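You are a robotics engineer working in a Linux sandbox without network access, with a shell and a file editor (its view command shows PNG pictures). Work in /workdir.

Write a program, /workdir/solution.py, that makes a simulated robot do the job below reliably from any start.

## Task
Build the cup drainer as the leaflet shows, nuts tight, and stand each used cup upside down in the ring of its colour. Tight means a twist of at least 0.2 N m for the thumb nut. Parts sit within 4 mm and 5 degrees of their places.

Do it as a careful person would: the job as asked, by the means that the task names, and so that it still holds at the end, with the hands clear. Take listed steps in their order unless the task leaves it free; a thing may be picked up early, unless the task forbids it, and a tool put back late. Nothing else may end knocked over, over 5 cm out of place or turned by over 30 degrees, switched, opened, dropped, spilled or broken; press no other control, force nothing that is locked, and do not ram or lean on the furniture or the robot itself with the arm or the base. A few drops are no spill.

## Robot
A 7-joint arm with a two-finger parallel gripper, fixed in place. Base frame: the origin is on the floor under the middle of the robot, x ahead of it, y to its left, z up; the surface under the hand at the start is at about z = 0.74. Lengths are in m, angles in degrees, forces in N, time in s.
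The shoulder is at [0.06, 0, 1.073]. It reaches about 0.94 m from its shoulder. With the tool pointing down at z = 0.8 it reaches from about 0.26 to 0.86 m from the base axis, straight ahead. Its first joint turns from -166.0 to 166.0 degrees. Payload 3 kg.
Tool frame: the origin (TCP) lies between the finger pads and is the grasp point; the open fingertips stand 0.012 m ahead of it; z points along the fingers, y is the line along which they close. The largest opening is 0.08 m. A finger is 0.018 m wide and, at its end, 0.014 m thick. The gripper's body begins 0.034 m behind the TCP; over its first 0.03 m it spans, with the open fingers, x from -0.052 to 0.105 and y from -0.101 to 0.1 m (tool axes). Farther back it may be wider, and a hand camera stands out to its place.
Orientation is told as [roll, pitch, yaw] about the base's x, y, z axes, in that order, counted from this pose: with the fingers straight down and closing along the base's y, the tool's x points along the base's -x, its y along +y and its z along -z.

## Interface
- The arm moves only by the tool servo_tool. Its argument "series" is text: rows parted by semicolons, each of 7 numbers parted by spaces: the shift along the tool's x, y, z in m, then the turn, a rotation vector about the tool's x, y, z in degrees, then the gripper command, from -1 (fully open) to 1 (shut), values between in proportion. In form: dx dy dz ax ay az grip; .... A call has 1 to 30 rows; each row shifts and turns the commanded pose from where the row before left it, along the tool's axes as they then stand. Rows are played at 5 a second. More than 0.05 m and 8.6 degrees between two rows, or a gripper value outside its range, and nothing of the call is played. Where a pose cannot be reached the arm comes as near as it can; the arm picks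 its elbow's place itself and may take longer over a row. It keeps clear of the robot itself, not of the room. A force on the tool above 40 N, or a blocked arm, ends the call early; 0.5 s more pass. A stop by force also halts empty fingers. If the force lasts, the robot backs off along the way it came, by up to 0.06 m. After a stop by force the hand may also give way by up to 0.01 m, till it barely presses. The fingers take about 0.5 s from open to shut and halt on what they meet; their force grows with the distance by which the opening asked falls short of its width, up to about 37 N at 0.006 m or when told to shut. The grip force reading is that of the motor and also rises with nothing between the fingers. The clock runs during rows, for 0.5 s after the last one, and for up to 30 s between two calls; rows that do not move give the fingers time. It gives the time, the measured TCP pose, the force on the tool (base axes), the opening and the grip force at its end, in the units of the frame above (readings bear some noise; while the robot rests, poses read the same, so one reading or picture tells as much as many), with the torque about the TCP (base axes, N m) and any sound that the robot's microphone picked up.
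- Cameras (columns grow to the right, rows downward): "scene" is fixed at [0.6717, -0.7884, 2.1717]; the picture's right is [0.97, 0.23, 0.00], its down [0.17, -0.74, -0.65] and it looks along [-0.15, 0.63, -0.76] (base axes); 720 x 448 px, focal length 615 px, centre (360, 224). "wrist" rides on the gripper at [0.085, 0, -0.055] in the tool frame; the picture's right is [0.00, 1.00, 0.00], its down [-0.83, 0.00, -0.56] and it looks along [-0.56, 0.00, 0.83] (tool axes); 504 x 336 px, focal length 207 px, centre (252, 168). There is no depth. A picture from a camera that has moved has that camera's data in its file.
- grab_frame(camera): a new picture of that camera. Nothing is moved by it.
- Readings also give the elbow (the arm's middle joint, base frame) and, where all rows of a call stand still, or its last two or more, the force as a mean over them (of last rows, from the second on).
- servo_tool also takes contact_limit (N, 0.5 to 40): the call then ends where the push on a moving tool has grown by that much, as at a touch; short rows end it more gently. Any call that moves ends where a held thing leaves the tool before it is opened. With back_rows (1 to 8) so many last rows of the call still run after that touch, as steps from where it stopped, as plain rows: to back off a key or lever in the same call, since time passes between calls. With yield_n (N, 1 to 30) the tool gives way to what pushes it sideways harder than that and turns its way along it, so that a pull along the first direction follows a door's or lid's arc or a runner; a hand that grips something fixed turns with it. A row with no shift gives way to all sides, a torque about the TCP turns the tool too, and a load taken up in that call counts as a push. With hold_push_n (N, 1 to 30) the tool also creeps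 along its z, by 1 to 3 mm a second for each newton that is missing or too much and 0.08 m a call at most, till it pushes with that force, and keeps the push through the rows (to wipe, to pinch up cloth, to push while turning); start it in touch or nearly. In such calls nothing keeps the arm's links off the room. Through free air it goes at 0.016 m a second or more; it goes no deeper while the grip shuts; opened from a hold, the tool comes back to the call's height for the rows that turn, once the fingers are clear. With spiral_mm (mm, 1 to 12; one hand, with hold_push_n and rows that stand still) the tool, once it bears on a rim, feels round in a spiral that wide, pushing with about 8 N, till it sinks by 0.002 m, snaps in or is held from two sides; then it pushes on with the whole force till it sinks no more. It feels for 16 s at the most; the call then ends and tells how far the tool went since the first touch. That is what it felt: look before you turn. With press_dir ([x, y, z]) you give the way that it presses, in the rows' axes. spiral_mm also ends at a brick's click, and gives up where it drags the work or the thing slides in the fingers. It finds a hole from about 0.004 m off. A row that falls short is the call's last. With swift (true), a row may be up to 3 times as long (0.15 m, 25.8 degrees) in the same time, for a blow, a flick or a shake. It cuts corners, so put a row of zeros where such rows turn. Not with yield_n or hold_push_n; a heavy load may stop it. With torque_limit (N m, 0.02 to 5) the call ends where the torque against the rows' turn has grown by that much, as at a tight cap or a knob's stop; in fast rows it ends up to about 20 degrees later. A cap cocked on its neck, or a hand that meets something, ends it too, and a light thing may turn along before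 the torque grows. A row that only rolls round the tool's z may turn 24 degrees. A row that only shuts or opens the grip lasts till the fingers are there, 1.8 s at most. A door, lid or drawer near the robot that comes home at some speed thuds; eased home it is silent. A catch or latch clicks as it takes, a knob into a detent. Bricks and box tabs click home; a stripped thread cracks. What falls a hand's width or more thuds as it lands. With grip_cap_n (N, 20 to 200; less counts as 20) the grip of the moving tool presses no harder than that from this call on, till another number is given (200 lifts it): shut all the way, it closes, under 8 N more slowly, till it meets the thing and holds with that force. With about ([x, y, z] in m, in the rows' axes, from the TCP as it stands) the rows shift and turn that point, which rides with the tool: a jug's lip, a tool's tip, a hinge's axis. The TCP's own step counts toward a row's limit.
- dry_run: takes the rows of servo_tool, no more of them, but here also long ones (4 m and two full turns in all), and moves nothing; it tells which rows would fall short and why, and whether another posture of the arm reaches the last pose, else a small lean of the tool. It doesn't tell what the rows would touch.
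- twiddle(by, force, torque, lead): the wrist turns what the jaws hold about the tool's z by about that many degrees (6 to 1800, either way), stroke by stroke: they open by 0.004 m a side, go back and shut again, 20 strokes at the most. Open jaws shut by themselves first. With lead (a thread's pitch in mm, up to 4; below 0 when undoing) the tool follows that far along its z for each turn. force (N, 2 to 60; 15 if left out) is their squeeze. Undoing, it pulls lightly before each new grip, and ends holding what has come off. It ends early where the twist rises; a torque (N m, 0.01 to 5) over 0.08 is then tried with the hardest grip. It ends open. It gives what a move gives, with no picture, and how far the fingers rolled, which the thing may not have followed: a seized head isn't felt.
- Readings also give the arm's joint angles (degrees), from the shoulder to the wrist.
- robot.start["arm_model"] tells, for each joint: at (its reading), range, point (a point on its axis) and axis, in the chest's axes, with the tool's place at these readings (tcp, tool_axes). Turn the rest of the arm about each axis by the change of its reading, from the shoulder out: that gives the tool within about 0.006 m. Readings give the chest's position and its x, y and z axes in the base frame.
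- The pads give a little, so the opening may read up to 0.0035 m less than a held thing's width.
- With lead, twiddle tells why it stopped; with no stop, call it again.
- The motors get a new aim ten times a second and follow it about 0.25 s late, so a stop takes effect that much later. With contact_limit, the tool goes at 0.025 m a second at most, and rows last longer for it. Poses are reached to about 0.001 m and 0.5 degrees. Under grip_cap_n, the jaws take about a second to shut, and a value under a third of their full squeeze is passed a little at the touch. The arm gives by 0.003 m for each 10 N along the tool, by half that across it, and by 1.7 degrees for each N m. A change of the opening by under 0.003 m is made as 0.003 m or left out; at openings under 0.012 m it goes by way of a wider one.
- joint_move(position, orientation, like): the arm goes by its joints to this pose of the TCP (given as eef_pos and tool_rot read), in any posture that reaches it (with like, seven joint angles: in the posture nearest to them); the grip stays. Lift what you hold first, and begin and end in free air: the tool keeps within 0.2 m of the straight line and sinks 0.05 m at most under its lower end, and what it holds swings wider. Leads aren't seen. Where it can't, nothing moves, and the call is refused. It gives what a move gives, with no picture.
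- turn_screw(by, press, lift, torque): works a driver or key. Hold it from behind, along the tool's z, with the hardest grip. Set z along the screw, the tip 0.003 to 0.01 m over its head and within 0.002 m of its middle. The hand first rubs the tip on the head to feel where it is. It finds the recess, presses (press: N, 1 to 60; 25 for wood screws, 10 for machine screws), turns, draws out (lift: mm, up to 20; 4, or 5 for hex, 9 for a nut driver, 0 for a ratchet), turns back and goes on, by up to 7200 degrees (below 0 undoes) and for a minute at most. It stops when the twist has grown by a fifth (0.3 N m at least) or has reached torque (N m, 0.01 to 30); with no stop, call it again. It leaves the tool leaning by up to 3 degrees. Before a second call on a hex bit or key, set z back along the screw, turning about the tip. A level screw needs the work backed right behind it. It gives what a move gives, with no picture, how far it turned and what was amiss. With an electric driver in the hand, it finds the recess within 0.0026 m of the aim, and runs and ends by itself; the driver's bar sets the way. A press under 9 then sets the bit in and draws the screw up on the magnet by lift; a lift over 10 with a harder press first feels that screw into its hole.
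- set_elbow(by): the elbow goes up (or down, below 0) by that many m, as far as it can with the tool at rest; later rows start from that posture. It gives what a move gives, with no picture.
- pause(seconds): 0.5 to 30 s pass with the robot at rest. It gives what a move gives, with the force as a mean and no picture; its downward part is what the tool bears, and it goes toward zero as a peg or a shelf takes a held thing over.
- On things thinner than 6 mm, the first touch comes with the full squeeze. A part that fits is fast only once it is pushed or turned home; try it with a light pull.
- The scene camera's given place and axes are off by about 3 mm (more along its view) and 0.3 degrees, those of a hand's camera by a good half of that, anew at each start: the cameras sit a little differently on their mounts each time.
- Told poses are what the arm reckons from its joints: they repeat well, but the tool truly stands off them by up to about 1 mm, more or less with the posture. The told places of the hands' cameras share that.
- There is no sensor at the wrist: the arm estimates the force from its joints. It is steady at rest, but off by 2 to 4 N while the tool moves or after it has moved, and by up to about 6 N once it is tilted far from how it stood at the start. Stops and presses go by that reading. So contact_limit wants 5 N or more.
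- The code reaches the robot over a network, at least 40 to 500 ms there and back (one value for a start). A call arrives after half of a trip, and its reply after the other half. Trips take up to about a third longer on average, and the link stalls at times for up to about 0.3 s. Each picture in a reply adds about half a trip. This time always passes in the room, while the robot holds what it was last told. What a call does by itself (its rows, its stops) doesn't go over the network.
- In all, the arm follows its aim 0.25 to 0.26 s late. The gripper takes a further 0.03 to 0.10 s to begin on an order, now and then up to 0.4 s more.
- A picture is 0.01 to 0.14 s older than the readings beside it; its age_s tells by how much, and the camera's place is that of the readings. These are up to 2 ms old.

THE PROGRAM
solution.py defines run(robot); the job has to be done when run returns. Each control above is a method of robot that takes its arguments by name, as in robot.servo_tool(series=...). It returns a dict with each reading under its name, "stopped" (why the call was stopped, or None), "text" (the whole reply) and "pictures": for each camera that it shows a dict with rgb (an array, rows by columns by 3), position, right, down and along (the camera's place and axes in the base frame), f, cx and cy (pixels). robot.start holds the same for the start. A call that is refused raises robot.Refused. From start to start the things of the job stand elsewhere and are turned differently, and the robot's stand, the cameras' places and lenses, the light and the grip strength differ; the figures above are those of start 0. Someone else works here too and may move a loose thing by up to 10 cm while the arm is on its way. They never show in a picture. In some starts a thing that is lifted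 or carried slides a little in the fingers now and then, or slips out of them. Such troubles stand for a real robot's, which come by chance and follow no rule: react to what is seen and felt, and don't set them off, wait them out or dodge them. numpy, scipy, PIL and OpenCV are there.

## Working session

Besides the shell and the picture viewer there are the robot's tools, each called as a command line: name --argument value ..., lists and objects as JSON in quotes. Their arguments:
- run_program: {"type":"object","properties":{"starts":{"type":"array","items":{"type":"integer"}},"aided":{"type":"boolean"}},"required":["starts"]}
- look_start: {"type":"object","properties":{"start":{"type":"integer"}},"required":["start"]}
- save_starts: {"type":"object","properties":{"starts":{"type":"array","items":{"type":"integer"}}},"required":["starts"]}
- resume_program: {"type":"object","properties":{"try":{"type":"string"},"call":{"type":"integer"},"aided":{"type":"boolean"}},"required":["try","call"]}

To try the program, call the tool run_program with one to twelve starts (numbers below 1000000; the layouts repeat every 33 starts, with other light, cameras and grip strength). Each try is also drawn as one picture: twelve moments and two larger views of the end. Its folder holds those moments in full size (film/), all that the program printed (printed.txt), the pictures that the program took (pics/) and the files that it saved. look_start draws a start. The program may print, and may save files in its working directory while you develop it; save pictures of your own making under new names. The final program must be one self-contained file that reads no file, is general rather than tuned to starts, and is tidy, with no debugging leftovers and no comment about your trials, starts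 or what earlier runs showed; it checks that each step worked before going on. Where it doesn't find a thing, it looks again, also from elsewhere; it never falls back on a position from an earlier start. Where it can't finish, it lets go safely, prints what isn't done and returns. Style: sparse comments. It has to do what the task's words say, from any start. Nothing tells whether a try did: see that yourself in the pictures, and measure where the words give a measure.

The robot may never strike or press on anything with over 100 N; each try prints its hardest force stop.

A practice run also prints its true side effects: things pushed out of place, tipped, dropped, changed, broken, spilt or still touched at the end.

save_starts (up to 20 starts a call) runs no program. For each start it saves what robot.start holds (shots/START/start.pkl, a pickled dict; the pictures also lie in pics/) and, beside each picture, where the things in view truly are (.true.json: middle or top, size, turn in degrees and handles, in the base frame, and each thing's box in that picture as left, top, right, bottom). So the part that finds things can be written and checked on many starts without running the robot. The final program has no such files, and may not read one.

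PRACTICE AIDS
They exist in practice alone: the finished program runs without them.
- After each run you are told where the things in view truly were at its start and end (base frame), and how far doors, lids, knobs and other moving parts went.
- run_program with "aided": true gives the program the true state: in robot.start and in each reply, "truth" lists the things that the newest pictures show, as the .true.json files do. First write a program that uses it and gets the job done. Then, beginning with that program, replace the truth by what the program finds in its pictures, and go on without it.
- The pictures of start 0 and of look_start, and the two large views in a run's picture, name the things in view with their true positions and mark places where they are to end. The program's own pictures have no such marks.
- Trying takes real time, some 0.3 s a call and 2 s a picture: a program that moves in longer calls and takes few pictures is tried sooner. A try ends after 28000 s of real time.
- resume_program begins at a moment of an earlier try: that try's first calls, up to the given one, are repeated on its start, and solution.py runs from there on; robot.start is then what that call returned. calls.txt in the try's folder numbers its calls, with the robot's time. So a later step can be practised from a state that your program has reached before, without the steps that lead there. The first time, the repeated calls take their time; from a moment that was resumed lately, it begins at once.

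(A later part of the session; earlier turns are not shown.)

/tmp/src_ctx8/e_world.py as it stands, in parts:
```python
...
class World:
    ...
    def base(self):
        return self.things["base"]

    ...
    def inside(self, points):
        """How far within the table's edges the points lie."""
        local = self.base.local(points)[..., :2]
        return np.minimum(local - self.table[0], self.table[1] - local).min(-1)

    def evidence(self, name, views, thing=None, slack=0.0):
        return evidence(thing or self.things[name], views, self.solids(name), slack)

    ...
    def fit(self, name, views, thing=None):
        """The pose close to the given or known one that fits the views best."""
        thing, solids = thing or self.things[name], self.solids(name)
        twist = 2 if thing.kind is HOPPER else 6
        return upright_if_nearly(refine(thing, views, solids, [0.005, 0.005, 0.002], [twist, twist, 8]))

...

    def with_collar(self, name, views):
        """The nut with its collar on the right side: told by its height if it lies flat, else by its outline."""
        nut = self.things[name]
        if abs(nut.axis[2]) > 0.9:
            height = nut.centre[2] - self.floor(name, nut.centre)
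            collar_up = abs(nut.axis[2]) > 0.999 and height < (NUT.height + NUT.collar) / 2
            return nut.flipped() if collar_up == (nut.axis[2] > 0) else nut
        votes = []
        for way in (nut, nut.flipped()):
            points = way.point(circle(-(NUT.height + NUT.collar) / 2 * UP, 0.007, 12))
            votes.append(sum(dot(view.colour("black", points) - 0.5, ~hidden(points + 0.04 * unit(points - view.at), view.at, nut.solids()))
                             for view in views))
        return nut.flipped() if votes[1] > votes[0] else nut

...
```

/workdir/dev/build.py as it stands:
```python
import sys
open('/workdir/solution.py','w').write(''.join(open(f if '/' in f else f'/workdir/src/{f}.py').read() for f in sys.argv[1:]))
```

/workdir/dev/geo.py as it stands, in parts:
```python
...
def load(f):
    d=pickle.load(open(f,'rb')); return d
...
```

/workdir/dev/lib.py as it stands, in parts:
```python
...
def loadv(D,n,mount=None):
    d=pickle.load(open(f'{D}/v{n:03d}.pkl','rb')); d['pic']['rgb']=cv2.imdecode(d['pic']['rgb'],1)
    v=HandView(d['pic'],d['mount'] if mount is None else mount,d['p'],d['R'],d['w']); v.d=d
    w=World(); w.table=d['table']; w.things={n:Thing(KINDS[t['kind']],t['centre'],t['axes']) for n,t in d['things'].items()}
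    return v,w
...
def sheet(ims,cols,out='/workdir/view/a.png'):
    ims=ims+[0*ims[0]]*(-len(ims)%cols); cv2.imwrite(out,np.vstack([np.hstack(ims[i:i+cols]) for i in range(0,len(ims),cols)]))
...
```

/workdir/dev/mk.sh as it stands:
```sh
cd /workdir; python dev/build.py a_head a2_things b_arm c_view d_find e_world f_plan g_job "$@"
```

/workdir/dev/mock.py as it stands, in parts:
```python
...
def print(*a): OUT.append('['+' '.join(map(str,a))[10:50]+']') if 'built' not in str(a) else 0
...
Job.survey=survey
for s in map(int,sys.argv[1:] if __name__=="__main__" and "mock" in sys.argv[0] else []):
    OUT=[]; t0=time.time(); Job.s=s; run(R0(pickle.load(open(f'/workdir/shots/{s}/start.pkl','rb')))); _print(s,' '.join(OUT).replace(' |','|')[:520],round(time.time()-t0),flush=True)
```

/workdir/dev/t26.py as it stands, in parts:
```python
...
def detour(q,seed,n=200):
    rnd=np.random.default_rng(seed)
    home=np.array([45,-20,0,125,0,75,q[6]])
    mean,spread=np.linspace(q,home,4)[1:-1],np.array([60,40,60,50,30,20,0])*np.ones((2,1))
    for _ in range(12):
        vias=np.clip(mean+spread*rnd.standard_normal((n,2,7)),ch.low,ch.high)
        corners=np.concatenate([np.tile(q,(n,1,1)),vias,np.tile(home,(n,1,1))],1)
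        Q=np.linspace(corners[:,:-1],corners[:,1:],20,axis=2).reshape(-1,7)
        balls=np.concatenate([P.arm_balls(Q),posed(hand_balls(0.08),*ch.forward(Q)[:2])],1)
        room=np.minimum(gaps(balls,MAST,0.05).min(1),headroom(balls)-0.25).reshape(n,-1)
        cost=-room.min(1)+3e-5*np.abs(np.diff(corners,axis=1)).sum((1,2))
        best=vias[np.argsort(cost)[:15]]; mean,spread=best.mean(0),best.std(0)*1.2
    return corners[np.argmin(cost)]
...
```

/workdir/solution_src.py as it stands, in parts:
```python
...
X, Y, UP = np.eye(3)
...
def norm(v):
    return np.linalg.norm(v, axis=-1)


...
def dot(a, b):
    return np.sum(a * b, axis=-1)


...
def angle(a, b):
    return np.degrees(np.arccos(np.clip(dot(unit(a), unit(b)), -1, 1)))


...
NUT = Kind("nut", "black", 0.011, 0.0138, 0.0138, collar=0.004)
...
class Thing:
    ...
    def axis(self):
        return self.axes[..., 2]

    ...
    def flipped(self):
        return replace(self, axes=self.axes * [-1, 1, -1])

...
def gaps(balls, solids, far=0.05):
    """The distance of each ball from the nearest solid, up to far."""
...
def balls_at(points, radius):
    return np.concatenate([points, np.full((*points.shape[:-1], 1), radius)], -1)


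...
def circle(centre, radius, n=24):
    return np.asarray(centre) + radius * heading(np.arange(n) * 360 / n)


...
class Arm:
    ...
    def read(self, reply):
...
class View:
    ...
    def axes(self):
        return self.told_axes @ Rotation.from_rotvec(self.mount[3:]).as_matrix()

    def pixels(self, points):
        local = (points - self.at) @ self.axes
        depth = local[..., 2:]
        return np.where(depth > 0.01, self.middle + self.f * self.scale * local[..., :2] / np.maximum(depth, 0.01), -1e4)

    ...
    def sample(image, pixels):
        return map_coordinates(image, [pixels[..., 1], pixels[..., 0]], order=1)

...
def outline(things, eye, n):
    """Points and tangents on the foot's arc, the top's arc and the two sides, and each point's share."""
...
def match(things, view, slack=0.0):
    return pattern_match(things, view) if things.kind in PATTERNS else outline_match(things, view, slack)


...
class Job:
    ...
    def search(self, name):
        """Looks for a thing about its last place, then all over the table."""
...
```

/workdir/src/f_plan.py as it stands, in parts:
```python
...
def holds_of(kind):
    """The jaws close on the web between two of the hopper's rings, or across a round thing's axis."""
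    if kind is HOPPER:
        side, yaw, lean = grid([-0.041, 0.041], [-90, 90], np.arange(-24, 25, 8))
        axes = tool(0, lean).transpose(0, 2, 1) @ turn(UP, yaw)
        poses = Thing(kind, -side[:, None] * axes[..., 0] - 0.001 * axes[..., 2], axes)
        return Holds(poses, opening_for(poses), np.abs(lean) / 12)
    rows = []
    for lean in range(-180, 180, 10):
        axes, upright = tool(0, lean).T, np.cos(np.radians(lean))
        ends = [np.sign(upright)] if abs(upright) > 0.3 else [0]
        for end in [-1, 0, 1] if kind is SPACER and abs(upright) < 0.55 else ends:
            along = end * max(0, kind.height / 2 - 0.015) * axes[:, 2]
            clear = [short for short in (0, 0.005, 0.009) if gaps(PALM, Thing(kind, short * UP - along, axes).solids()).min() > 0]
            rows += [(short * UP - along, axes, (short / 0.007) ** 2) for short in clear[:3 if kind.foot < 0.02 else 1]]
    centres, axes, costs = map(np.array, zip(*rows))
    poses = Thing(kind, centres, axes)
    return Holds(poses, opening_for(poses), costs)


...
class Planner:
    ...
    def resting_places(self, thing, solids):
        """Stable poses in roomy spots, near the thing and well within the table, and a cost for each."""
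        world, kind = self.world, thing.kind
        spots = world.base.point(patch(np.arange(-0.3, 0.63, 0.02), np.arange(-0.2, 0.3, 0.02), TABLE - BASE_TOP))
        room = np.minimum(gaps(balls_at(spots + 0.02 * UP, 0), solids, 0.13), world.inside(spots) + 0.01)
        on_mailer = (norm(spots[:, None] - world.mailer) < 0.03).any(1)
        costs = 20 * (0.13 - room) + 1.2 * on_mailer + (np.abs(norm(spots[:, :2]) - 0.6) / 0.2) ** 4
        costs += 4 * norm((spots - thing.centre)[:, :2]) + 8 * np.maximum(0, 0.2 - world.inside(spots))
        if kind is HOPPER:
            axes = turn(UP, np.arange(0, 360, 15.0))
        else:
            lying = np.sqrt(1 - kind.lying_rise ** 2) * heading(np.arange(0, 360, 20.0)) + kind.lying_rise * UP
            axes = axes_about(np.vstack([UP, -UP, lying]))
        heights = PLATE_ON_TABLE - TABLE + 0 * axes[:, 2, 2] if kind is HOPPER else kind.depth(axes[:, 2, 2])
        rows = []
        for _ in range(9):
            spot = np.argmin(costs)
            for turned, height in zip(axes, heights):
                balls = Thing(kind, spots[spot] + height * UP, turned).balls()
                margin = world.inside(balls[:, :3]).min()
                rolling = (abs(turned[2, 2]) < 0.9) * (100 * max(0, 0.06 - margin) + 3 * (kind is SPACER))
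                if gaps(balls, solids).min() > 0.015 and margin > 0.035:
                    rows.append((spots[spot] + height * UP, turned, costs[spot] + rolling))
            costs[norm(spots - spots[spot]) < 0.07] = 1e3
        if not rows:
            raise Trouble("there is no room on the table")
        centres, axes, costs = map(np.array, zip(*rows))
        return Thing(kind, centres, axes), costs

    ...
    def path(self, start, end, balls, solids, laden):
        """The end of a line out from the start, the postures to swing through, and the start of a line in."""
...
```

```bash
cd /workdir; python - <<'E'
p='src/f_plan.py'; s=open(p).read()
s=s.replace('''        room = np.minimum(gaps(balls_at(spots + 0.02 * UP, 0), solids, 0.13), world.inside(spots) + 0.01)
''','''        room = np.minimum(gaps(balls_at(spots + 0.02 * UP, 0), solids, 0.1), world.inside(spots) + 0.01)
''')
s=s.replace("costs = 20 * (0.13 - room) + 1.2","costs = 20 * (0.1 - room) + 1.2")
s=s.replace('''4 * norm((spots - thing.centre)[:, :2]) + 8 * np.maximum(0, 0.2 - world.inside(spots))''','''3 * norm((spots - thing.centre)[:, :2]) + 5 * world.exposure(spots)''')
s=s.replace("        for _ in range(9):\n            spot","        for _ in range(12):\n            spot")
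open(p,'w').write(s)
p='src/e_world.py'; s=open(p).read()
s=s.replace('''    def evidence(self, name, views, thing=None, slack=0.0):''','''    def exposure(self, points):
        """How easily a thing would roll off the table from the points."""
        local = self.base.local(points)[..., :2]
        return (np.exp((self.table[0] - local) / 0.12) + np.exp((local - self.table[1]) / 0.12)).sum(-1)

    def evidence(self, name, views, thing=None, slack=0.0):''')
open(p,'w').write(s)
E
(python dev/mock.py 26 3 > /tmp/m1.txt 2>&1 &) ; python dev/mock.py 9 21 > /tmp/m2.txt 2>&1; sleep 60; cat /tmp/m1.txt /tmp/m2.txt
```

```text
26 |sp57 14@0.28,-0.10|be0 0|sp0 0|sp40 UNREACH 50@0.28,-0.12|sp0 0|nu0 0@0.20,-0.12|ho0 0|nu0 0|nu0 0|O30 50@0.02,-0.12|O0 0@0.22,-0.14|O50 50@0.22,-0.14|O0 0|G30 50@0.02,-0.14|G10 10@0.22,-0.14|G50 50@0.22,-0.14|G0 0|T60c6 20@-0.22,0.12|T50 50@0.12,-0.12|T0 0 172
o0 0|nu0 0|nu10c4 10|T40 40@0.42,-0.04|T50 50@0.42,-0.04|T0 0|G40 40@0.40,-0.08|G50 50@0.40,-0.08|G0 0|O30 50@-0.22,-0.14|O50 50@-0.22,-0.14|O0 0 93
9 |be0 0|sp0 0|sp0 0|ho0 0|nu0 0|nu10 10|T30 50@0.34,-0.08|T50 50@0.34,-0.08|T0 0|G50 30@-0.20,0.14|G31 70@-0.14,0.14|G0 0|O40 40@-0.22,0.12|O50 50@0.34,-0.08|O0 0 99
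21 |be0 0|sp0 0|sp20 20|ho0 0|nu0 0|nu0 0|O40 41@0.16,-0.14|O51c4 50@0.16,-0.14|O0 0|T60c5 20@-0.22,0.10|T50 50@0.12,-0.14|T0 0|G10 10@0.16,-0.14|G50 30@0.32,-0.12|G50 50@0.32,-0.12|G0 0 67
```

```bash
cd /workdir; sh dev/mk.sh dev/log.py
```

```text
(no output)
```

run_program --starts '[25,26,27,28,29,30,31,32]' --aided true

```text
start 25: the program ran to its end; ended at 1093 s after 564 calls; force stops 0; side effects: none; picture: runs/043_start25/film.png
truly, at the start (base frame, m): catch beaker middle [0.554, -0.136, 0.775], turned -98.0 degrees; drain hopper middle [0.551, 0.105, 0.765], turned -87.0 degrees; spacer tube middle [0.731, 0.102, 0.777], turned 61.0 degrees; spacer tube middle [0.821, -0.207, 0.777], turned 116.0 degrees; used orange cup middle [0.661, 0.33, 0.78], turned -14.0 degrees; used teal cup middle [0.79, 0.294, 0.78], turned -97.0 degrees; used green cup middle [0.538, 0.334, 0.78], turned 94.0 degrees; thumb nut middle [0.864, -0.18, 0.747], turned 89.0 degrees; thumb nut middle [0.75, -0.212, 0.747], turned 121.0 degrees; red mailer left inner wall middle [0.593, -0.221, 0.741], turned to 0.0 degrees (shut 90.0, open 0.0); red mailer left wall top middle [0.591, -0.253, 0.741], turned to 0.0 degrees (shut 90.0, open 0.0); red mailer left front ear middle [0.505, -0.29, 0.741], turned to -0.0 degrees (shut 90.0, open 0.0); red mailer left outer wall middle [0.59, -0.286, 0.741], turned to -0.0 degrees (shut 90.0, open 0.0); peg board middle [0.705, -0.135, 0.753], turned -90.0 degrees; red mailer left back ear middle [0.674, -0.298, 0.741], turned to 0.0 degrees (shut 90.0, open 0.0); red mailer front wall middle [0.498, -0.4, 0.741], turned to 0.0 degrees (shut 90.0, open 0.0)
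truly, at the end (base frame, m): catch beaker middle [0.671, 0.09, 0.795], turned -108.0 degrees; drain hopper middle [0.67, 0.09, 0.86], turned -90.0 degrees; spacer tube middle [0.67, -0.052, 0.797], turned 61.0 degrees; spacer tube middle [0.67, 0.231, 0.797], turned 81.0 degrees; used orange cup middle [0.67, 0.172, 0.917], turned -103.0 degrees; used teal cup middle [0.67, 0.09, 0.917], turned 178.0 degrees; used green cup middle [0.669, 0.009, 0.917], turned -82.0 degrees; thumb nut middle [0.67, -0.052, 0.884], turned -179.0 degrees; thumb nut middle [0.67, 0.232, 0.884], turned 112.0 degrees; peg board middle [0.705, -0.135, 0.753], turned -90.0 degrees; drainer leaflet middle [0.984, 0.165, 0.873], turned -84.0 degrees; red mailer left inner wall middle [0.592, -0.223, 0.742], turned to 0.0 degrees (shut 90.0, open 0.0)
truly, parts that move: red mailer left inner wall turns from 90 (shut) to 0 (open) degrees: 0 at the start, 0 to 0 on the way, 0 at the end; red mailer left wall top turns from 90 (shut) to 0 (open) degrees: 0 at the start, 0 to 0 on the way, -0 at the end; red mailer left front ear turns from 90 (shut) to 0 (open) degrees: -0 at the start, -0 to -0 on the way, -0 at the end; red mailer left outer wall turns from 90 (shut) to 0 (open) degrees: -0 at the start, -0 to -0 on the way, 0 at the end; red mailer left back ear turns from 90 (shut) to 0 (open) degrees: 0 at the start, 0 to 0 on the way, 0 at the end; red mailer front wall turns from 90 (shut) to 0 (open) degrees: 0 at the start, 0 to 0 on the way, 0 at the end; red mailer left lid wing turns from 90 (shut) to 0 (open) degrees: 0 at the start, 0 to 0 on the way, 0 at the end; red mailer back wall turns from 90 (shut) to 0 (open) degrees: -0 at the start, -0 to -0 on the way, -0 at the end
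not where it was: beaker x1 | the held thing left the tool; the commanded pose is now the  x1 | the orange cup is not in the fingers x1 | The drainer is built and the cups stand in their rings. x1

start 26: the program ran to its end; ended at 753 s after 352 calls; force stops 0; side effects: none; picture: runs/043_start26/film.png
truly, at the start (base frame, m): catch beaker middle [0.664, 0.096, 0.775], turned -54.0 degrees; drain hopper middle [0.493, 0.227, 0.765], turned -42.0 degrees; spacer tube middle [0.636, 0.438, 0.777], turned -34.0 degrees; spacer tube middle [0.909, 0.265, 0.773], turned 134.0 degrees; used orange cup middle [0.468, 0.519, 0.78], turned 117.0 degrees; used teal cup middle [0.629, 0.696, 0.78], turned 78.0 degrees; used green cup middle [0.332, 0.408, 0.78], turned 177.0 degrees; thumb nut middle [0.778, 0.317, 0.747], turned -128.0 degrees; thumb nut middle [0.757, 0.133, 0.757], turned -22.0 degrees
truly, at the end (base frame, m): catch beaker middle [0.623, 0.325, 0.795], turned -88.0 degrees; drain hopper middle [0.623, 0.325, 0.86], turned -45.0 degrees; spacer tube middle [0.522, 0.425, 0.797], turned 14.0 degrees; spacer tube middle [0.723, 0.225, 0.797], turned -66.0 degrees; used orange cup middle [0.468, 0.519, 0.78], turned 117.0 degrees; used teal cup middle [0.629, 0.696, 0.78], turned 78.0 degrees; used green cup middle [0.332, 0.408, 0.78], turned 177.0 degrees; thumb nut middle [0.747, 0.03, 0.747], turned -129.0 degrees; thumb nut middle [0.522, 0.426, 0.884], turned 14.0 degrees; drainer leaflet middle [0.86, 0.467, 0.873], turned -46.0 degrees; peg board middle [0.806, 0.191, 0.753], turned -45.0 degrees
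truly, parts that move: red mailer left inner wall turns from 90 (shut) to 0 (open) degrees: 0 at the start, 0 to 0 on the way, -0 at the end; red mailer left wall top turns from 90 (shut) to 0 (open) degrees: 0 at the start, -0.1 to 0 on the way, -0.1 at the end; red mailer left outer wall turns from 90 (shut) to 0 (open) degrees: -0 at the start, -0 to 0.1 on the way, 0.1 at the end; red mailer left back ear turns from 90 (shut) to 0 (open) degrees: 0 at the start, 0 to 0 on the way, 0 at the end; red mailer left front ear turns from 90 (shut) to 0 (open) degrees: -0 at the start, -0 to -0 on the way, 0 at the end; red mailer front wall turns from 90 (shut) to 0 (open) degrees: 0 at the start, 0 to 0.4 on the way, 0.4 at the end; red mailer left lid wing turns from 90 (shut) to 0 (open) degrees: 0 at the start, 0 to 0 on the way, -0 at the end
the second nut lies differently x1 | there is no way to put the second nut down x31 | Not done: second nut, orange cup, teal cup, green cup x1

start 27: the program ran to its end; ended at 1284 s after 627 calls; force stops 0; side effects: none; picture: runs/043_start27/film.png
truly, at the start (base frame, m): catch beaker middle [0.32, 0.352, 0.775], turned 66.0 degrees; drain hopper middle [0.151, 0.501, 0.765], turned 125.0 degrees; spacer tube middle [0.408, 0.646, 0.777], turned -85.0 degrees; spacer tube middle [0.393, 0.337, 0.777], turned 137.0 degrees; used orange cup middle [0.079, 0.76, 0.78], turned -51.0 degrees; used teal cup middle [0.183, 0.831, 0.78], turned -108.0 degrees; used green cup middle [-0.012, 0.686, 0.78], turned -50.0 degrees; thumb nut middle [0.336, 0.706, 0.747], turned -173.0 degrees; thumb nut middle [0.569, 0.501, 0.747], turned 75.0 degrees; red mailer left inner wall middle [0.454,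 0.317, 0.741], turned to 0.0 degrees (shut 90.0, open 0.0); red mailer left wall top middle [0.477, 0.294, 0.741], turned to 0.0 degrees (shut 90.0, open 0.0); red mailer left front ear middle [0.446, 0.205, 0.741], turned to -0.0 degrees (shut 90.0, open 0.0); red mailer left outer wall middle [0.5, 0.271, 0.741], turned to -0.0 degrees (shut 90.0, open 0.0); peg board middle [0.453, 0.474, 0.753], turned -45.0 degrees; red mailer left back ear middle [0.566, 0.325, 0.741], turned to 0.0 degrees (shut 90.0, open 0.0); red mailer front wall middle [0.523, 0.127, 0.741], turned to 0.0 degrees (shut 90.0, open 0.0)
truly, at the end (base frame, m): catch beaker middle [0.268, 0.609, 0.795], turned 91.0 degrees; drain hopper middle [0.269, 0.608, 0.86], turned -45.0 degrees; spacer tube middle [0.168, 0.708, 0.797], turned -69.0 degrees; spacer tube middle [0.368, 0.508, 0.797], turned 112.0 degrees; used orange cup middle [0.21, 0.667, 0.917], turned -77.0 degrees; used teal cup middle [0.268, 0.608, 0.917], turned -74.0 degrees; used green cup middle [0.326, 0.55, 0.917], turned -159.0 degrees; thumb nut middle [0.168, 0.709, 0.884], turned 60.0 degrees; thumb nut middle [0.369, 0.508, 0.884], turned 60.0 degrees; drainer leaflet middle [0.512, 0.786, 0.873], turned -52.0 degrees; peg board middle [0.453, 0.474, 0.753], turned -45.0 degrees
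truly, parts that move: red mailer left inner wall turns from 90 (shut) to 0 (open) degrees: 0 at the start, 0 to 0 on the way, 0 at the end; red mailer left wall top turns from 90 (shut) to 0 (open) degrees: 0 at the start, 0 to 0 on the way, 0 at the end; red mailer left front ear turns from 90 (shut) to 0 (open) degrees: -0 at the start, -0 to -0 on the way, -0 at the end; red mailer left outer wall turns from 90 (shut) to 0 (open) degrees: -0 at the start, -0 to -0 on the way, -0 at the end; red mailer left back ear turns from 90 (shut) to 0 (open) degrees: 0 at the start, 0 to 0 on the way, 0 at the end; red mailer front wall turns from 90 (shut) to 0 (open) degrees: 0 at the start, 0 to 0 on the way, 0 at the end; red mailer left lid wing turns from 90 (shut) to 0 (open) degrees: 0 at the start, 0 to 0 on the way, 0 at the end; red mailer back wall turns from 90 (shut) to 0 (open) degrees: -0 at the start, -0 to -0 on the way, -0 at the end
the fingers met something on the way to the hopper x1 | The drainer is built and the cups stand in their rings. x1

start 28: the program ran to its end; ended at 1646 s after 724 calls; force stops 0; side effects: none; picture: runs/043_start28/film.png
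truly, at the start (base frame, m): catch beaker middle [0.582, 0.192, 0.775], turned -148.0 degrees; drain hopper middle [0.432, 0.475, 0.765], turned 134.0 degrees; spacer tube middle [0.733, 0.375, 0.777], turned 127.0 degrees; spacer tube middle [0.586, 0.524, 0.777], turned -48.0 degrees; used orange cup middle [0.28, 0.697, 0.78], turned -51.0 degrees; used teal cup middle [0.523, 0.649, 0.78], turned -79.0 degrees; used green cup middle [0.204, 0.591, 0.78], turned -178.0 degrees; thumb nut middle [0.544, 0.279, 0.747], turned -37.0 degrees; thumb nut middle [0.703, 0.295, 0.749], turned 149.0 degrees
truly, at the end (base frame, m): catch beaker middle [0.481, 0.538, 0.795], turned -174.0 degrees; drain hopper middle [0.48, 0.538, 0.86], turned -45.0 degrees; spacer tube middle [0.582, 0.437, 0.797], turned -169.0 degrees; spacer tube middle [0.38, 0.637, 0.797], turned -114.0 degrees; used orange cup middle [0.423, 0.596, 0.917], turned -28.0 degrees; used teal cup middle [0.48, 0.537, 0.917], turned -17.0 degrees; used green cup middle [0.538, 0.479, 0.917], turned 144.0 degrees; thumb nut middle [0.38, 0.638, 0.884], turned -40.0 degrees; thumb nut middle [0.581, 0.437, 0.884], turned 158.0 degrees; drainer leaflet middle [0.729, 0.709, 0.873], turned -53.0 degrees; peg board middle [0.665, 0.403, 0.753], turned -45.0 degrees
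truly, parts that move: red mailer left inner wall turns from 90 (shut) to 0 (open) degrees: -0 at the start, -0 to 0.1 on the way, 0.1 at the end; red mailer left wall top turns from 90 (shut) to 0 (open) degrees: -0 at the start, -0.1 to -0 on the way, -0.1 at the end; red mailer left front ear turns from 90 (shut) to 0 (open) degrees: -0 at the start, -0 to -0 on the way, -0 at the end; red mailer left outer wall turns from 90 (shut) to 0 (open) degrees: 0 at the start, 0 to 0 on the way, -0 at the end; red mailer left back ear turns from 90 (shut) to 0 (open) degrees: 0 at the start, 0 to 0 on the way, -0 at the end; red mailer front wall turns from 90 (shut) to 0 (open) degrees: -0 at the start, -0 to 0.1 on the way, -0 at the end; red mailer left lid wing turns from 90 (shut) to 0 (open) degrees: 0 at the start, 0 to 0 on the way, 0 at the end
the second nut lies differently x1 | not where it was: second nut x1 | the first nut has not come tight x1 | The drainer is built and the cups stand in their rings. x1

start 29: the program ran to its end; ended at 1416 s after 597 calls; force stops 0; side effects: none; picture: runs/043_start29/film.png
truly, at the start (base frame, m): catch beaker middle [0.523, 0.081, 0.775], turned 73.0 degrees; drain hopper middle [0.396, 0.26, 0.765], turned -41.0 degrees; spacer tube middle [0.513, 0.481, 0.777], turned 60.0 degrees; spacer tube middle [0.56, 0.136, 0.777], turned 36.0 degrees; used orange cup middle [0.45, 0.567, 0.78], turned 8.0 degrees; used teal cup middle [0.372, 0.662, 0.78], turned 141.0 degrees; used green cup middle [0.232, 0.44, 0.78], turned 30.0 degrees; thumb nut middle [0.614, 0.415, 0.747], turned -42.0 degrees; thumb nut middle [0.647, 0.187, 0.757], turned -102.0 degrees
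truly, at the end (base frame, m): catch beaker middle [0.48, 0.396, 0.795], turned 138.0 degrees; drain hopper middle [0.481, 0.396, 0.86], turned -45.0 degrees; spacer tube middle [0.381, 0.496, 0.797], turned 7.0 degrees; spacer tube middle [0.581, 0.296, 0.797], turned -40.0 degrees; used orange cup middle [0.424, 0.454, 0.917], turned 147.0 degrees; used teal cup middle [0.481, 0.397, 0.917], turned 43.0 degrees; used green cup middle [0.54, 0.338, 0.917], turned 93.0 degrees; thumb nut middle [0.581, 0.296, 0.884], turned -122.0 degrees; thumb nut middle [0.38, 0.496, 0.884], turned -62.0 degrees; peg board middle [0.658, 0.25, 0.753], turned -30.0 degrees; drainer leaflet middle [0.717, 0.617, 0.873], turned -27.0 degrees
truly, parts that move: red mailer left inner wall turns from 90 (shut) to 0 (open) degrees: 0 at the start, 0 to 0 on the way, -0 at the end; red mailer left wall top turns from 90 (shut) to 0 (open) degrees: 0 at the start, 0 to 0 on the way, -0 at the end; red mailer left outer wall turns from 90 (shut) to 0 (open) degrees: -0 at the start, -0 to -0 on the way, -0 at the end; red mailer left back ear turns from 90 (shut) to 0 (open) degrees: 0 at the start, 0 to 0 on the way, 0 at the end; red mailer left front ear turns from 90 (shut) to 0 (open) degrees: -0 at the start, -0 to -0 on the way, 0 at the end; red mailer left lid wing turns from 90 (shut) to 0 (open) degrees: 0 at the start, 0 to 0 on the way, -0 at the end; red mailer back wall turns from 90 (shut) to 0 (open) degrees: -0 at the start, -0 to -0 on the way, 0 at the end; red mailer front wall turns from 90 (shut) to 0 (open) degrees: 0 at the start, 0 to 0 on the way, 0 at the end
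the held thing left the tool; the commanded pose is now the  x1 | The drainer is built and the cups stand in their rings. x1

start 30: the program ran to its end; ended at 1096 s after 612 calls; force stops 0; side effects: none; picture: runs/043_start30/film.png
truly, at the start (base frame, m): catch beaker middle [0.414, 0.482, 0.775], turned -15.0 degrees; drain hopper middle [0.244, 0.301, 0.765], turned -45.0 degrees; spacer tube middle [0.599, 0.26, 0.777], turned -81.0 degrees; spacer tube middle [0.538, 0.347, 0.777], turned 124.0 degrees; used orange cup middle [0.172, 0.545, 0.78], turned 167.0 degrees; used teal cup middle [0.298, 0.597, 0.78], turned -133.0 degrees; used green cup middle [0.044, 0.455, 0.78], turned 113.0 degrees; thumb nut middle [0.211, 0.197, 0.747], turned -56.0 degrees; thumb nut middle [0.669, 0.415, 0.747], turned -112.0 degrees
truly, at the end (base frame, m): catch beaker middle [0.34, 0.396, 0.795], turned -59.0 degrees; drain hopper middle [0.34, 0.396, 0.86], turned -45.0 degrees; spacer tube middle [0.24, 0.496, 0.797], turned -49.0 degrees; spacer tube middle [0.44, 0.295, 0.797], turned -170.0 degrees; used orange cup middle [0.282, 0.455, 0.917], turned -75.0 degrees; used teal cup middle [0.34, 0.396, 0.917], turned 159.0 degrees; used green cup middle [0.398, 0.338, 0.917], turned -21.0 degrees; thumb nut middle [0.44, 0.296, 0.884], turned -153.0 degrees; thumb nut middle [0.239, 0.496, 0.884], turned -133.0 degrees; peg board middle [0.523, 0.262, 0.753], turned -45.0 degrees; drainer leaflet middle [0.519, 0.657, 0.873], turned -32.0 degrees
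truly, parts that move: red mailer left inner wall turns from 90 (shut) to 0 (open) degrees: 0 at the start, 0 to 0 on the way, -0 at the end; red mailer left wall top turns from 90 (shut) to 0 (open) degrees: 0 at the start, 0 to 0 on the way, -0 at the end; red mailer left outer wall turns from 90 (shut) to 0 (open) degrees: -0 at the start, -0 to -0 on the way, 0 at the end; red mailer left back ear turns from 90 (shut) to 0 (open) degrees: 0 at the start, 0 to 0 on the way, 0 at the end; red mailer left front ear turns from 90 (shut) to 0 (open) degrees: -0 at the start, -0 to -0 on the way, -0 at the end; red mailer left lid wing turns from 90 (shut) to 0 (open) degrees: 0 at the start, -0.1 to 0 on the way, -0 at the end; red mailer back wall turns from 90 (shut) to 0 (open) degrees: -0 at the start, -0 to -0 on the way, 0 at the end; red mailer right outer wall turns from 90 (shut) to 0 (open) degrees: -0 at the start, -0 to -0 on the way, -0 at the end
The drainer is built and the cups stand in their rings. x1

start 31: the program ran to its end; ended at 1171 s after 620 calls; force stops 0; side effects: none; picture: runs/043_start31/film.png
truly, at the start (base frame, m): catch beaker middle [0.879, -0.306, 0.775], turned -49.0 degrees; drain hopper middle [0.591, 0.048, 0.765], turned -92.0 degrees; spacer tube middle [0.678, -0.17, 0.787], turned -117.0 degrees; spacer tube middle [0.804, -0.139, 0.777], turned -1.0 degrees; used orange cup middle [0.692, 0.278, 0.78], turned 64.0 degrees; used teal cup middle [0.821, 0.267, 0.78], turned -12.0 degrees; used green cup middle [0.554, 0.274, 0.78], turned -109.0 degrees; thumb nut middle [0.808, 0.038, 0.747], turned 121.0 degrees; thumb nut middle [0.527, -0.173, 0.747], turned -136.0 degrees
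truly, at the end (base frame, m): catch beaker middle [0.72, 0.04, 0.795], turned 82.0 degrees; drain hopper middle [0.72, 0.04, 0.86], turned -90.0 degrees; spacer tube middle [0.72, 0.182, 0.797], turned 172.0 degrees; spacer tube middle [0.72, -0.102, 0.797], turned -21.0 degrees; used orange cup middle [0.72, 0.122, 0.917], turned -61.0 degrees; used teal cup middle [0.719, 0.041, 0.917], turned 99.0 degrees; used green cup middle [0.719, -0.042, 0.917], turned -10.0 degrees; thumb nut middle [0.72, 0.182, 0.884], turned -44.0 degrees; thumb nut middle [0.72, -0.102, 0.884], turned -45.0 degrees; drainer leaflet middle [1.002, 0.007, 0.873], turned -95.0 degrees; peg board middle [0.755, -0.185, 0.753], turned -90.0 degrees
truly, parts that move: red mailer left inner wall turns from 90 (shut) to 0 (open) degrees: 0 at the start, 0 to 0.1 on the way, 0.1 at the end; red mailer left wall top turns from 90 (shut) to 0 (open) degrees: 0 at the start, -0.1 to 0 on the way, -0.1 at the end; red mailer left outer wall turns from 90 (shut) to 0 (open) degrees: -0 at the start, -0 to -0 on the way, -0 at the end; red mailer left front ear turns from 90 (shut) to 0 (open) degrees: -0 at the start, -0 to -0 on the way, -0 at the end; red mailer left back ear turns from 90 (shut) to 0 (open) degrees: 0 at the start, 0 to 0 on the way, 0 at the end; red mailer left lid wing turns from 90 (shut) to 0 (open) degrees: 0 at the start, 0 to 0 on the way, 0 at the end; red mailer front wall turns from 90 (shut) to 0 (open) degrees: 0 at the start, 0 to 0 on the way, 0 at the end; red mailer back wall turns from 90 (shut) to 0 (open) degrees: -0 at the start, -0 to -0 on the way, -0 at the end
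The drainer is built and the cups stand in their rings. x1

start 32: the program ran to its end; ended at 670 s after 287 calls; force stops 0; side effects: none; picture: runs/043_start32/film.png
truly, at the start (base frame, m): catch beaker middle [0.522, 0.302, 0.775], turned -77.0 degrees; drain hopper middle [0.367, 0.474, 0.765], turned -40.0 degrees; spacer tube middle [0.615, 0.289, 0.777], turned -82.0 degrees; spacer tube middle [0.558, 0.631, 0.777], turned -159.0 degrees; used orange cup middle [0.257, 0.753, 0.78], turned -148.0 degrees; used teal cup middle [0.394, 0.79, 0.78], turned -67.0 degrees; used green cup middle [0.176, 0.643, 0.78], turned 152.0 degrees; thumb nut middle [0.699, 0.404, 0.747], turned 100.0 degrees; thumb nut middle [0.493, 0.671, 0.747], turned -137.0 degrees
truly, at the end (base frame, m): catch beaker middle [0.445, 0.573, 0.795], turned -132.0 degrees; drain hopper middle [0.445, 0.573, 0.86], turned -45.0 degrees; spacer tube middle [0.345, 0.673, 0.797], turned -64.0 degrees; spacer tube middle [0.546, 0.473, 0.797], turned 178.0 degrees; used orange cup middle [0.257, 0.753, 0.78], turned -148.0 degrees; used teal cup middle [0.394, 0.79, 0.78], turned -67.0 degrees; used green cup middle [0.176, 0.643, 0.78], turned 152.0 degrees; thumb nut middle [0.546, 0.472, 0.884], turned 74.0 degrees; thumb nut middle [0.644, 0.289, 0.747], turned 67.0 degrees; peg board middle [0.629, 0.438, 0.753], turned -45.0 degrees; drainer leaflet middle [0.649, 0.806, 0.873], turned -53.0 degrees; red mailer left inner wall middle [0.709, 0.308, 0.741], turned to 0.0 degrees (shut 90.0, open 0.0)
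truly, parts that move: red mailer left inner wall turns from 90 (shut) to 0 (open) degrees: 0 at the start, 0 to 0 on the way, 0 at the end; red mailer left wall top turns from 90 (shut) to 0 (open) degrees: 0 at the start, 0 to 0 on the way, 0 at the end; red mailer left front ear turns from 90 (shut) to 0 (open) degrees: -0 at the start, -0 to -0 on the way, -0 at the end; red mailer left outer wall turns from 90 (shut) to 0 (open) degrees: -0 at the start, -0 to -0 on the way, -0 at the end; red mailer left back ear turns from 90 (shut) to 0 (open) degrees: 0 at the start, 0 to 0 on the way, 0 at the end; red mailer front wall turns from 90 (shut) to 0 (open) degrees: 0 at the start, 0 to 0 on the way, 0 at the end; red mailer left lid wing turns from 90 (shut) to 0 (open) degrees: 0 at the start, 0 to 0 on the way, 0 at the end
not where it was: first nut x1 | the first nut lies differently x1 | there is no way to put the first nut down x32 | Not done: first nut, orange cup, teal cup, green cup x1
```

```bash
cd /workdir; grep -n -B22 -m1 "no way" runs/043_start26/log.txt | cut -c1-170; echo; grep -n -B24 -m1 "no way" runs/043_start32/log.txt | cut -c1-170
```

```text
73-  hold v44 0.60/0.6 a0.83 [-0.5  0.1  5.7] lean0.8 side0.0 w 0.0268 38.1 (-0.0 1.0 -0.7) 0/1
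74-  lower True [ 0.1 -0.   2.5] yaw20 tilt1 roll0
75-[c217 v45 t326 cpu82] SEARCH second nut
76- find second nut True 0.88/3.0 a0.93 (0.4 1.2 -0.7)
77-  left v48 0.86/1.0 a0.88 off [-2.1  2.3 -1.1] (0.4 1.2 -0.7)
78-[c228 v48 t340 cpu84] FETCH hopper 
79-[c228 v48 t340 cpu84] take [ 0. 41.  1.] lean-0.0 side0.0 yaw48 tilt0 roll0 cost0.3 q [ 23  25   0 135   0  20 -24]
80-  watch v49 0.93/1.0 a0.86 (-0.8 0.3 -0.2) y-0.4 
81-  watch v50 0.82/0.5 a0.75 (-0.9 0.3 0.0) y-0.4 
82-  hold v51 0.82/0.6 a0.68 [ 0.8 41.   0.8] lean-0.1 side0.0 w 0.0194 38.4 (-1.0 -0.1 -0.1) y-0.4
83-[c242 v51 t357 cpu85] put base [0.    0.    0.117] tilt0
84-  hold v52 0.82/0.6 a0.67 [ 0.8 41.   0.8] lean-0.1 side0.0 w 0.0194 38.2 (-0.6 1.0 -0.3) y-0.1
85-  sighted base [-0.3 -0.1 -0.2] 0.00
86-  lower True [ 0.4  0.2 -0. ] yaw45 tilt0 roll0
87-  left v53 0.93/1.0 a0.89 off [0.4 0.1 0.3] (-1.0 0.7 0.0) y-0.0
88-[c254 v53 t372 cpu86] inspect
89- inspected bea 0.00/0.0 a0.00(-0.2 0.7 -0.4); fir 0.00/0.0 a0.00(-0.5 0.2 0.3); sec 0.00/0.0 a0.00(0.0 1.0 0.4) 0/180; hop 0.94/1.7 a0.89(-0.4 0.8 0.1) y-0.0;
90-[c261 v55 t380 cpu88] FETCH second nut 
91-[c261 v55 t380 cpu89] take [0. 0. 9.] lean-0.0 side0.0 yaw40 tilt-0 roll0 cost0.1 q [  3  50   0  91   0  39 -37]
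92-  watch v56 0.91/1.0 a0.89 (0.5 1.3 2.3) 180/0 
93->> Retrying: the second nut lies differently
94-[c265 v56 t387 cpu90] FETCH second nut 
95:>> Retrying: there is no way to put the second nut down

70-  sighted base [-0.9 -0.5 -0.2] 0.08
71-  lower True [ 0.2  1.1 -1.1] yaw45 tilt0 roll0
72-  left v40 0.94/1.0 a0.86 off [-0.3  0.6 -0.7] (-0.4 -1.6 -0.9) y0.1
73-[c195 v40 t297 cpu67] inspect
74- inspected bea 0.00/0.0 a0.00(0.7 -1.4 -0.9); fir 0.00/0.0 a0.00(0.3 -1.4 0.3); sec 0.00/0.0 a0.00(0.7 -2.2 0.2); hop 0.82/1.7 a0.85(0.3 -1.1 -0.9) y0.0;
75-[c202 v42 t305 cpu69] FETCH second nut 
76-[c202 v42 t305 cpu70] take [0. 0. 5.] lean-0.0 side0.0 yaw130 tilt-0 roll0 cost0.3 q [ 32  63   0  67   0  50 -98]
77-  watch v43 0.90/1.0 a0.89 (0.7 -1.4 -0.5) 
78-  watch v44 0.66/1.0 a0.69 (0.8 -1.4 -0.8) 
79-  hold v45 0.71/0.6 a0.77 [ 0.4 -0.   6. ] lean0.1 side0.0 w 0.0266 43.8 (0.6 -2.1 -1.2)
80-[c215 v45 t322 cpu70] put hopper [0.142 0.    0.016] tilt0
81-  hold v46 0.45/0.6 a0.75 [ 0.4 -0.   6. ] lean0.1 side0.0 w 0.0269 43.9 (1.1 -2.0 -1.2)
82-  sighted hopper [ 0.8 -0.7  0.1] -0.00
83-  lower True [ 0.1  0.  -0.3] yaw125 tilt-0 roll0
84-  left v47 0.84/1.0 a0.89 off [-0.1  0.2  0. ] (0.4 -1.1 -1.3)
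85-[c227 v47 t334 cpu71] tighten second nut
86-  twiddle 720.0 5 [0.5461, 0.4712, 0.8982] [-0.3, 0.0, -45.4] [0.04, 0.07, 0.08]
87-  twiddle 720.0 5 [0.5464, 0.471, 0.8978] [-0.6, -0.2, -45.8] [0.1, 0.05, -0.11]
88-  twiddle 720.0 5 [0.5463, 0.4714, 0.8976] [-0.6, -0.3, -45.7] [0.05, 0.24, -0.11]
89-  STOP twiddle the twist at the wrist rose to the torque asked for
90-  twiddle 21.0 2 [0.5458, 0.4719, 0.9017] [0.0, -0.2, 103.9] [0.14, 0.11, -0.1]
91-  STOP servo_tool stopped in row 2: the torque grew by the amount asked; the commanded pose is now the measured one
92- tightened [0.5467 0.4707 0.8863] (0.7 -1.3 0.3)
93-[c257 v48 t511 cpu72] FETCH first nut 
94:>> Retrying: there is no way to put the first nut down
```

```bash
cd /workdir; grep -n -i "first nut" runs/043_start32/log.txt | head -8 | cut -c1-150; sed -n '38,62p' runs/043_start32/log.txt | cut -c1-150; cat > dev/t41.py <<'E'
exec(open('/workdir/dev/lib.py').read())
for D,ns,name in (('/workdir/runs/043_start32',(30,33,34,35,36,48),'first nut'),('/workdir/runs/043_start26',(44,45,49,56,57),'second nut')):
    for n in ns:
        try: v,w=loadv(D,n)
        except Exception as e: print(n,e); continue
        t=w.things[name]; print(n,v.d['by'],t.centre,t.axis,w.base.local(t.centre),[ (x['centre'],x['tilt']) for x in v.d['truth'] if 'nut' in x['name']])
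E
python dev/t41.py
```

```text
8: find first nut True 0.93/6.0 a0.93 (0.7 -0.7 -0.4)
44:[c110 v24 t176 cpu50] FETCH first nut BLOCKER
47:[c120 v26 t195 cpu53] SEARCH first nut
48: find first nut True 0.81/3.0 a0.94 (0.8 -2.0 -1.4)
49:>> Retrying: not where it was: first nut
50:[c136 v29 t217 cpu55] FETCH first nut BLOCKER
53:>> Retrying: the first nut lies differently
54:[c141 v30 t228 cpu58] FETCH first nut BLOCKER
  hold v21 0.87/0.7 a0.92 [ 4.6 -0.  27.6] lean9.8 side0.0 w 0.0188 44.2 (-0.7 -1.7 -1.6)
  sighted base [-0.4  0.  -0.3] -0.03
  lower True [ 0.5  0.7 -0. ] yaw45 tilt10 roll0
  left v22 0.38/0.9 a0.84 off [0.5 0.2 0. ] (0.0 -2.2 0.2)
[c103 v22 t167 cpu48] inspect
 inspected bea 0.84/1.6 a0.74(0.7 -1.4 -0.9); fir 0.38/1.4 a0.78(0.3 -1.4 0.3); sec 0.21/1.4 a0.75(0.7 -2.2 0.2);
[c110 v24 t176 cpu50] FETCH first nut BLOCKER
[c110 v24 t176 cpu53] take [0. 0. 9.] lean-10.0 side0.0 yaw-140 tilt-10 roll0 cost1.1 q [  58   67   -1   61   -3   42 -160]
  watch v25 0.86/1.0 a0.84 (0.8 -0.6 -0.8) 
[c120 v26 t195 cpu53] SEARCH first nut
 find first nut True 0.81/3.0 a0.94 (0.8 -2.0 -1.4)
>> Retrying: not where it was: first nut
[c136 v29 t217 cpu55] FETCH first nut BLOCKER
[c136 v29 t217 cpu58] take [0. 0. 9.] lean-0.0 side0.0 yaw-130 tilt-0 roll0 cost0.9 q [  52   67    0   59    0   54 -178]
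  watch v30 0.91/1.0 a0.89 (1.0 -1.8 1.6) 180/0 
>> Retrying: the first nut lies differently
[c141 v30 t228 cpu58] FETCH first nut BLOCKER
[c141 v30 t228 cpu61] take [0. 0. 9.] lean-180.0 side0.0 yaw-120 tilt0 roll0 cost1.5 q [  52   67    0   58    0   54 -188]
  watch v31 0.87/1.0 a0.90 (1.0 -1.8 1.6) 180/0 
  watch v32 0.45/1.0 a0.50 (1.0 -1.7 1.7) 180/0 
  hold v33 0.85/0.6 a0.86 [-1.1  0.1  8.6] lean-179.5 side0.1 w 0.0274 43.6 (0.6 -1.4 1.1) 180/0
[c154 v33 t244 cpu64] put base [ 0.34  -0.06  -0.015] tilt180
  hold v34 0.78/0.6 a0.85 [-1.1  0.1  8.6] lean-179.5 side0.1 w 0.0274 43.6 (-0.8 -0.2 1.7) 180/1
  lower True [-0.2  0.9  1.6] yaw80 tilt0 roll0
  left v35 0.86/1.0 a0.89 off [0.2 0.5 0.1] (-0.6 -0.5 0.6) 180/0
30 new [0.5318 0.61   0.7476] [-0. -0.  1.] [ 0.0332  0.0883 -0.0123] [([0.699, 0.404, 0.747], 0), ([0.531, 0.612, 0.747], 0)]
33 new [0.5318 0.6104 0.7767] [-0.0015  0.0009 -1.    ] [0.033  0.0886 0.0168] [([0.699, 0.404, 0.747], 0), ([0.531, 0.611, 0.778], 0)]
34 new [0.6432 0.2888 0.7657] [ 0.0022 -0.0018 -1.    ] [ 0.3395 -0.0595  0.0057] [([0.699, 0.404, 0.747], 0), ([0.644, 0.289, 0.766], 1)]
35 new [0.6432 0.288  0.7456] [ 0. -0. -1.] [ 0.34   -0.06   -0.0145] [([0.699, 0.404, 0.747], 0), ([0.644, 0.289, 0.747], 0)]
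36 new [0.6434 0.2885 0.7456] [ 0. -0. -1.] [ 0.3398 -0.0594 -0.0144] [([0.699, 0.404, 0.747], 0), ([0.644, 0.289, 0.747], 0)]
48 new [0.6434 0.2885 0.7456] [ 0. -0. -1.] [ 0.3398 -0.0594 -0.0144] [([0.546, 0.472, 0.884], 0), ([0.644, 0.289, 0.747], 0)]
44 new [0.7499 0.029  0.7693] [-0.0006 -0.      1.    ] [ 0.3002 -0.1197  0.0094] [([0.75, 0.028, 0.768], 1), ([0.756, 0.133, 0.757], 0)]
45 new [0.7495 0.029  0.7494] [-0.  0.  1.] [ 0.3    -0.12   -0.0105] [([0.747, 0.03, 0.747], 0), ([0.756, 0.133, 0.757], 0)]
49 new [0.7474 0.0312 0.7483] [0. 0. 1.] [ 0.2969 -0.1199 -0.0116] [([0.747, 0.03, 0.747], 0), ([0.756, 0.133, 0.757], 0)]
56 new [0.7474 0.0312 0.7483] [0. 0. 1.] [ 0.2969 -0.1199 -0.0116] [([0.747, 0.03, 0.747], 0), ([0.756, 0.133, 0.757], 0)]
57 new [0.7475 0.0313 0.7473] [ 0.  0. -1.] [ 0.2969 -0.1198 -0.0127] [([0.747, 0.03, 0.747], 0), ([0.756, 0.133, 0.757], 0)]
```

```bash
cd /workdir; cat > dev/t42.py <<'E'
exec(open('/workdir/dev/lib.py').read())
def crop(D,n,name,R=0.024,S=210,g=0.55):
    v,w=loadv('/workdir/runs/'+D,n); t=w.things[name]; u=v.pixels(t.centre); r=R*v.f/dot(t.centre-v.at,v.axes[:,2])
    M=np.array([[2*r/S,0,u[0]-r],[0,2*r/S,u[1]-r]])
    im=cv2.warpAffine(np.ascontiguousarray(v.d['pic']['rgb'][...,::-1]),M,(S,S),flags=cv2.INTER_CUBIC|cv2.WARP_INVERSE_MAP)
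    im=(255*(im/255.)**g).astype(np.uint8); cv2.putText(im,f'{D[-7:]} {n}',(2,12),0,0.4,(0,0,255)); return im
if __name__=='__main__':
    ims=[crop('043_start32',n,'first nut') for n in (30,31,32,33,34,35)]+[crop('043_start32',n,'second nut') for n in (43,44,45)]+[crop('043_start26',n,'second nut') for n in (44,45,56)]
    sheet(ims,6)
E
python dev/t42.py; grep -l "180/1[78][0-9]\| 0/1[78][0-9]" runs/0[34]*/log.txt | head -30 >/dev/null; python - <<'E'
import glob,pickle
for D in sorted(glob.glob('/workdir/runs/0[2-4]*_start*')):
    out=[]
    for f in sorted(glob.glob(D+'/v*.pkl')):
        d=pickle.load(open(f,'rb'))
        if any('nut' in t['name'] and t.get('tilt',0)>150 for t in d['truth'] or []): out.append(int(f[-7:-4]))
    if out: print(D,out[:12])
E
```

```text
(no output)
```

View /workdir/view/a.png

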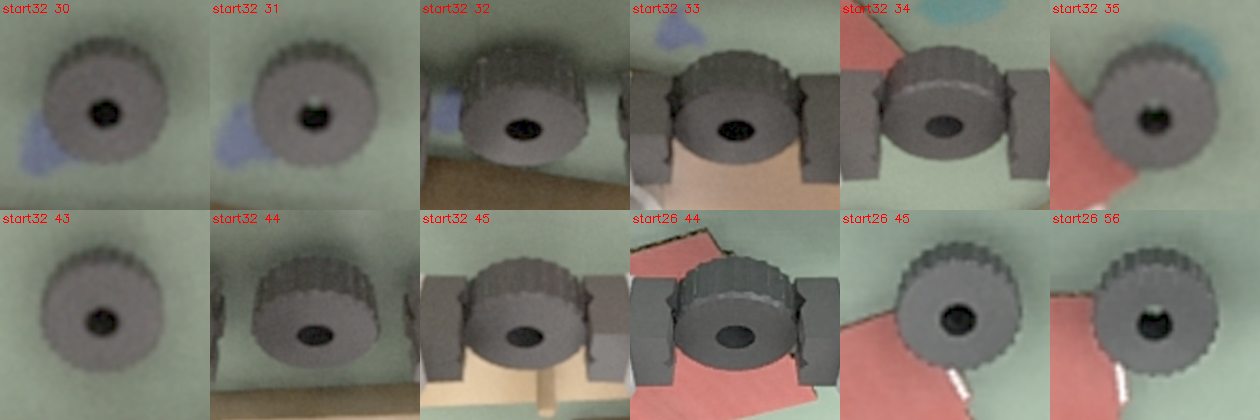

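```bash
cd /workdir; python - <<'E'
p='src/e_world.py'; s=open(p).read()
old=s[s.index("    def with_collar"):s.index("        votes = []")]
new='''    def hole_height(self, name, view):
        """How far over a flat nut's middle its dark hole seems to lie."""
        heights, centre = np.arange(0, 0.016, 0.0005), self.fit(name, [view]).centre
        points = circle(centre, 0.002, 8) + heights[:, None, None] * UP
        return heights[np.argmin(view.sample(view.rgb.sum(2), view.pixels(points)).sum(1))]

    def with_collar(self, name, views):
        """The nut with its collar on the right side: told by its hole if it lies flat, else by its outline."""
        nut = self.things[name]
        if abs(nut.axis[2]) > 0.9:
            if angle(views[-1].at - nut.centre, UP) < 40:
                return nut
            collar_up = abs(nut.axis[2]) > 0.99 and self.hole_height(name, views[-1]) > (NUT.height + NUT.collar) / 2
            return nut.flipped() if collar_up == (nut.axis[2] > 0) else nut
'''
s=s.replace(old,new); open(p,'w').write(s)
p='src/f_plan.py'; s=open(p).read()
s=s.replace('''            clear = [short for short in (0, 0.005, 0.009) if gaps''','''            clear = [short for short in shorts if gaps''')
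s=s.replace('''for short in clear[:3 if kind.foot < 0.02 else 1]]''','''for short in (clear if kind.foot < 0.02 else clear[:1])]''')
s=s.replace('''    rows = []
    for lean in range(-180, 180, 10):''','''    rows, shorts = [], [0, 0.005, 0.009] + [0.012] * (kind is NUT)
    for lean in range(-180, 180, 10):''')
open(p,'w').write(s)
E
cat > dev/t43.py <<'E'
exec(open('/workdir/dev/lib.py').read())
import re
H=[]
for D in sorted(glob.glob('/workdir/runs/'+sys.argv[1])):
    if not os.path.exists(D+'/log.txt'): continue
    name=None; out=[]
    for l in open(D+'/log.txt'):
        m=re.search(r'FETCH (\w+ \w+|\w+)',l)
        if m: name=m.group(1)
        m=re.match(r'  watch v(\d+)',l)
        if m and name and 'nut' in name:
            v,w=loadv(D,int(m.group(1))); t=w.things[name]
            a=angle(v.at-t.centre,UP)
            if a>40 and abs(t.axis[2])>0.9:
                h=w.hole_height(name,v)*1e3; H.append(h); out.append(f'{m.group(1)}:{h:.1f}')
                if abs(h-5.5)>1: print(D[-12:],m.group(1),round(a),h,round(float(t.tilt)))
print(len(H),np.mean(H),np.std(H),np.min(H),np.max(H))
E
python dev/t43.py '0[34][1-5]_*'
```

```text
s/035_start4 39 56 6.500000000000001 0
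s/035_start8 57 82 8.0 0
/041_start11 33 55 6.500000000000001 0
/041_start12 59 53 6.500000000000001 0
/041_start18 39 55 6.500000000000001 0
/042_start20 33 54 6.500000000000001 0
/042_start20 47 52 7.0 8
/042_start21 33 52 4.0 0
/042_start23 39 54 7.5 0
/043_start25 38 54 6.500000000000001 0
/043_start27 37 56 6.500000000000001 0
/043_start27 43 54 6.500000000000001 0
/043_start28 33 55 6.500000000000001 0
/043_start32 32 53 6.500000000000001 180
81 5.216049382716049 0.8086655354215555 4.0 8.0
```

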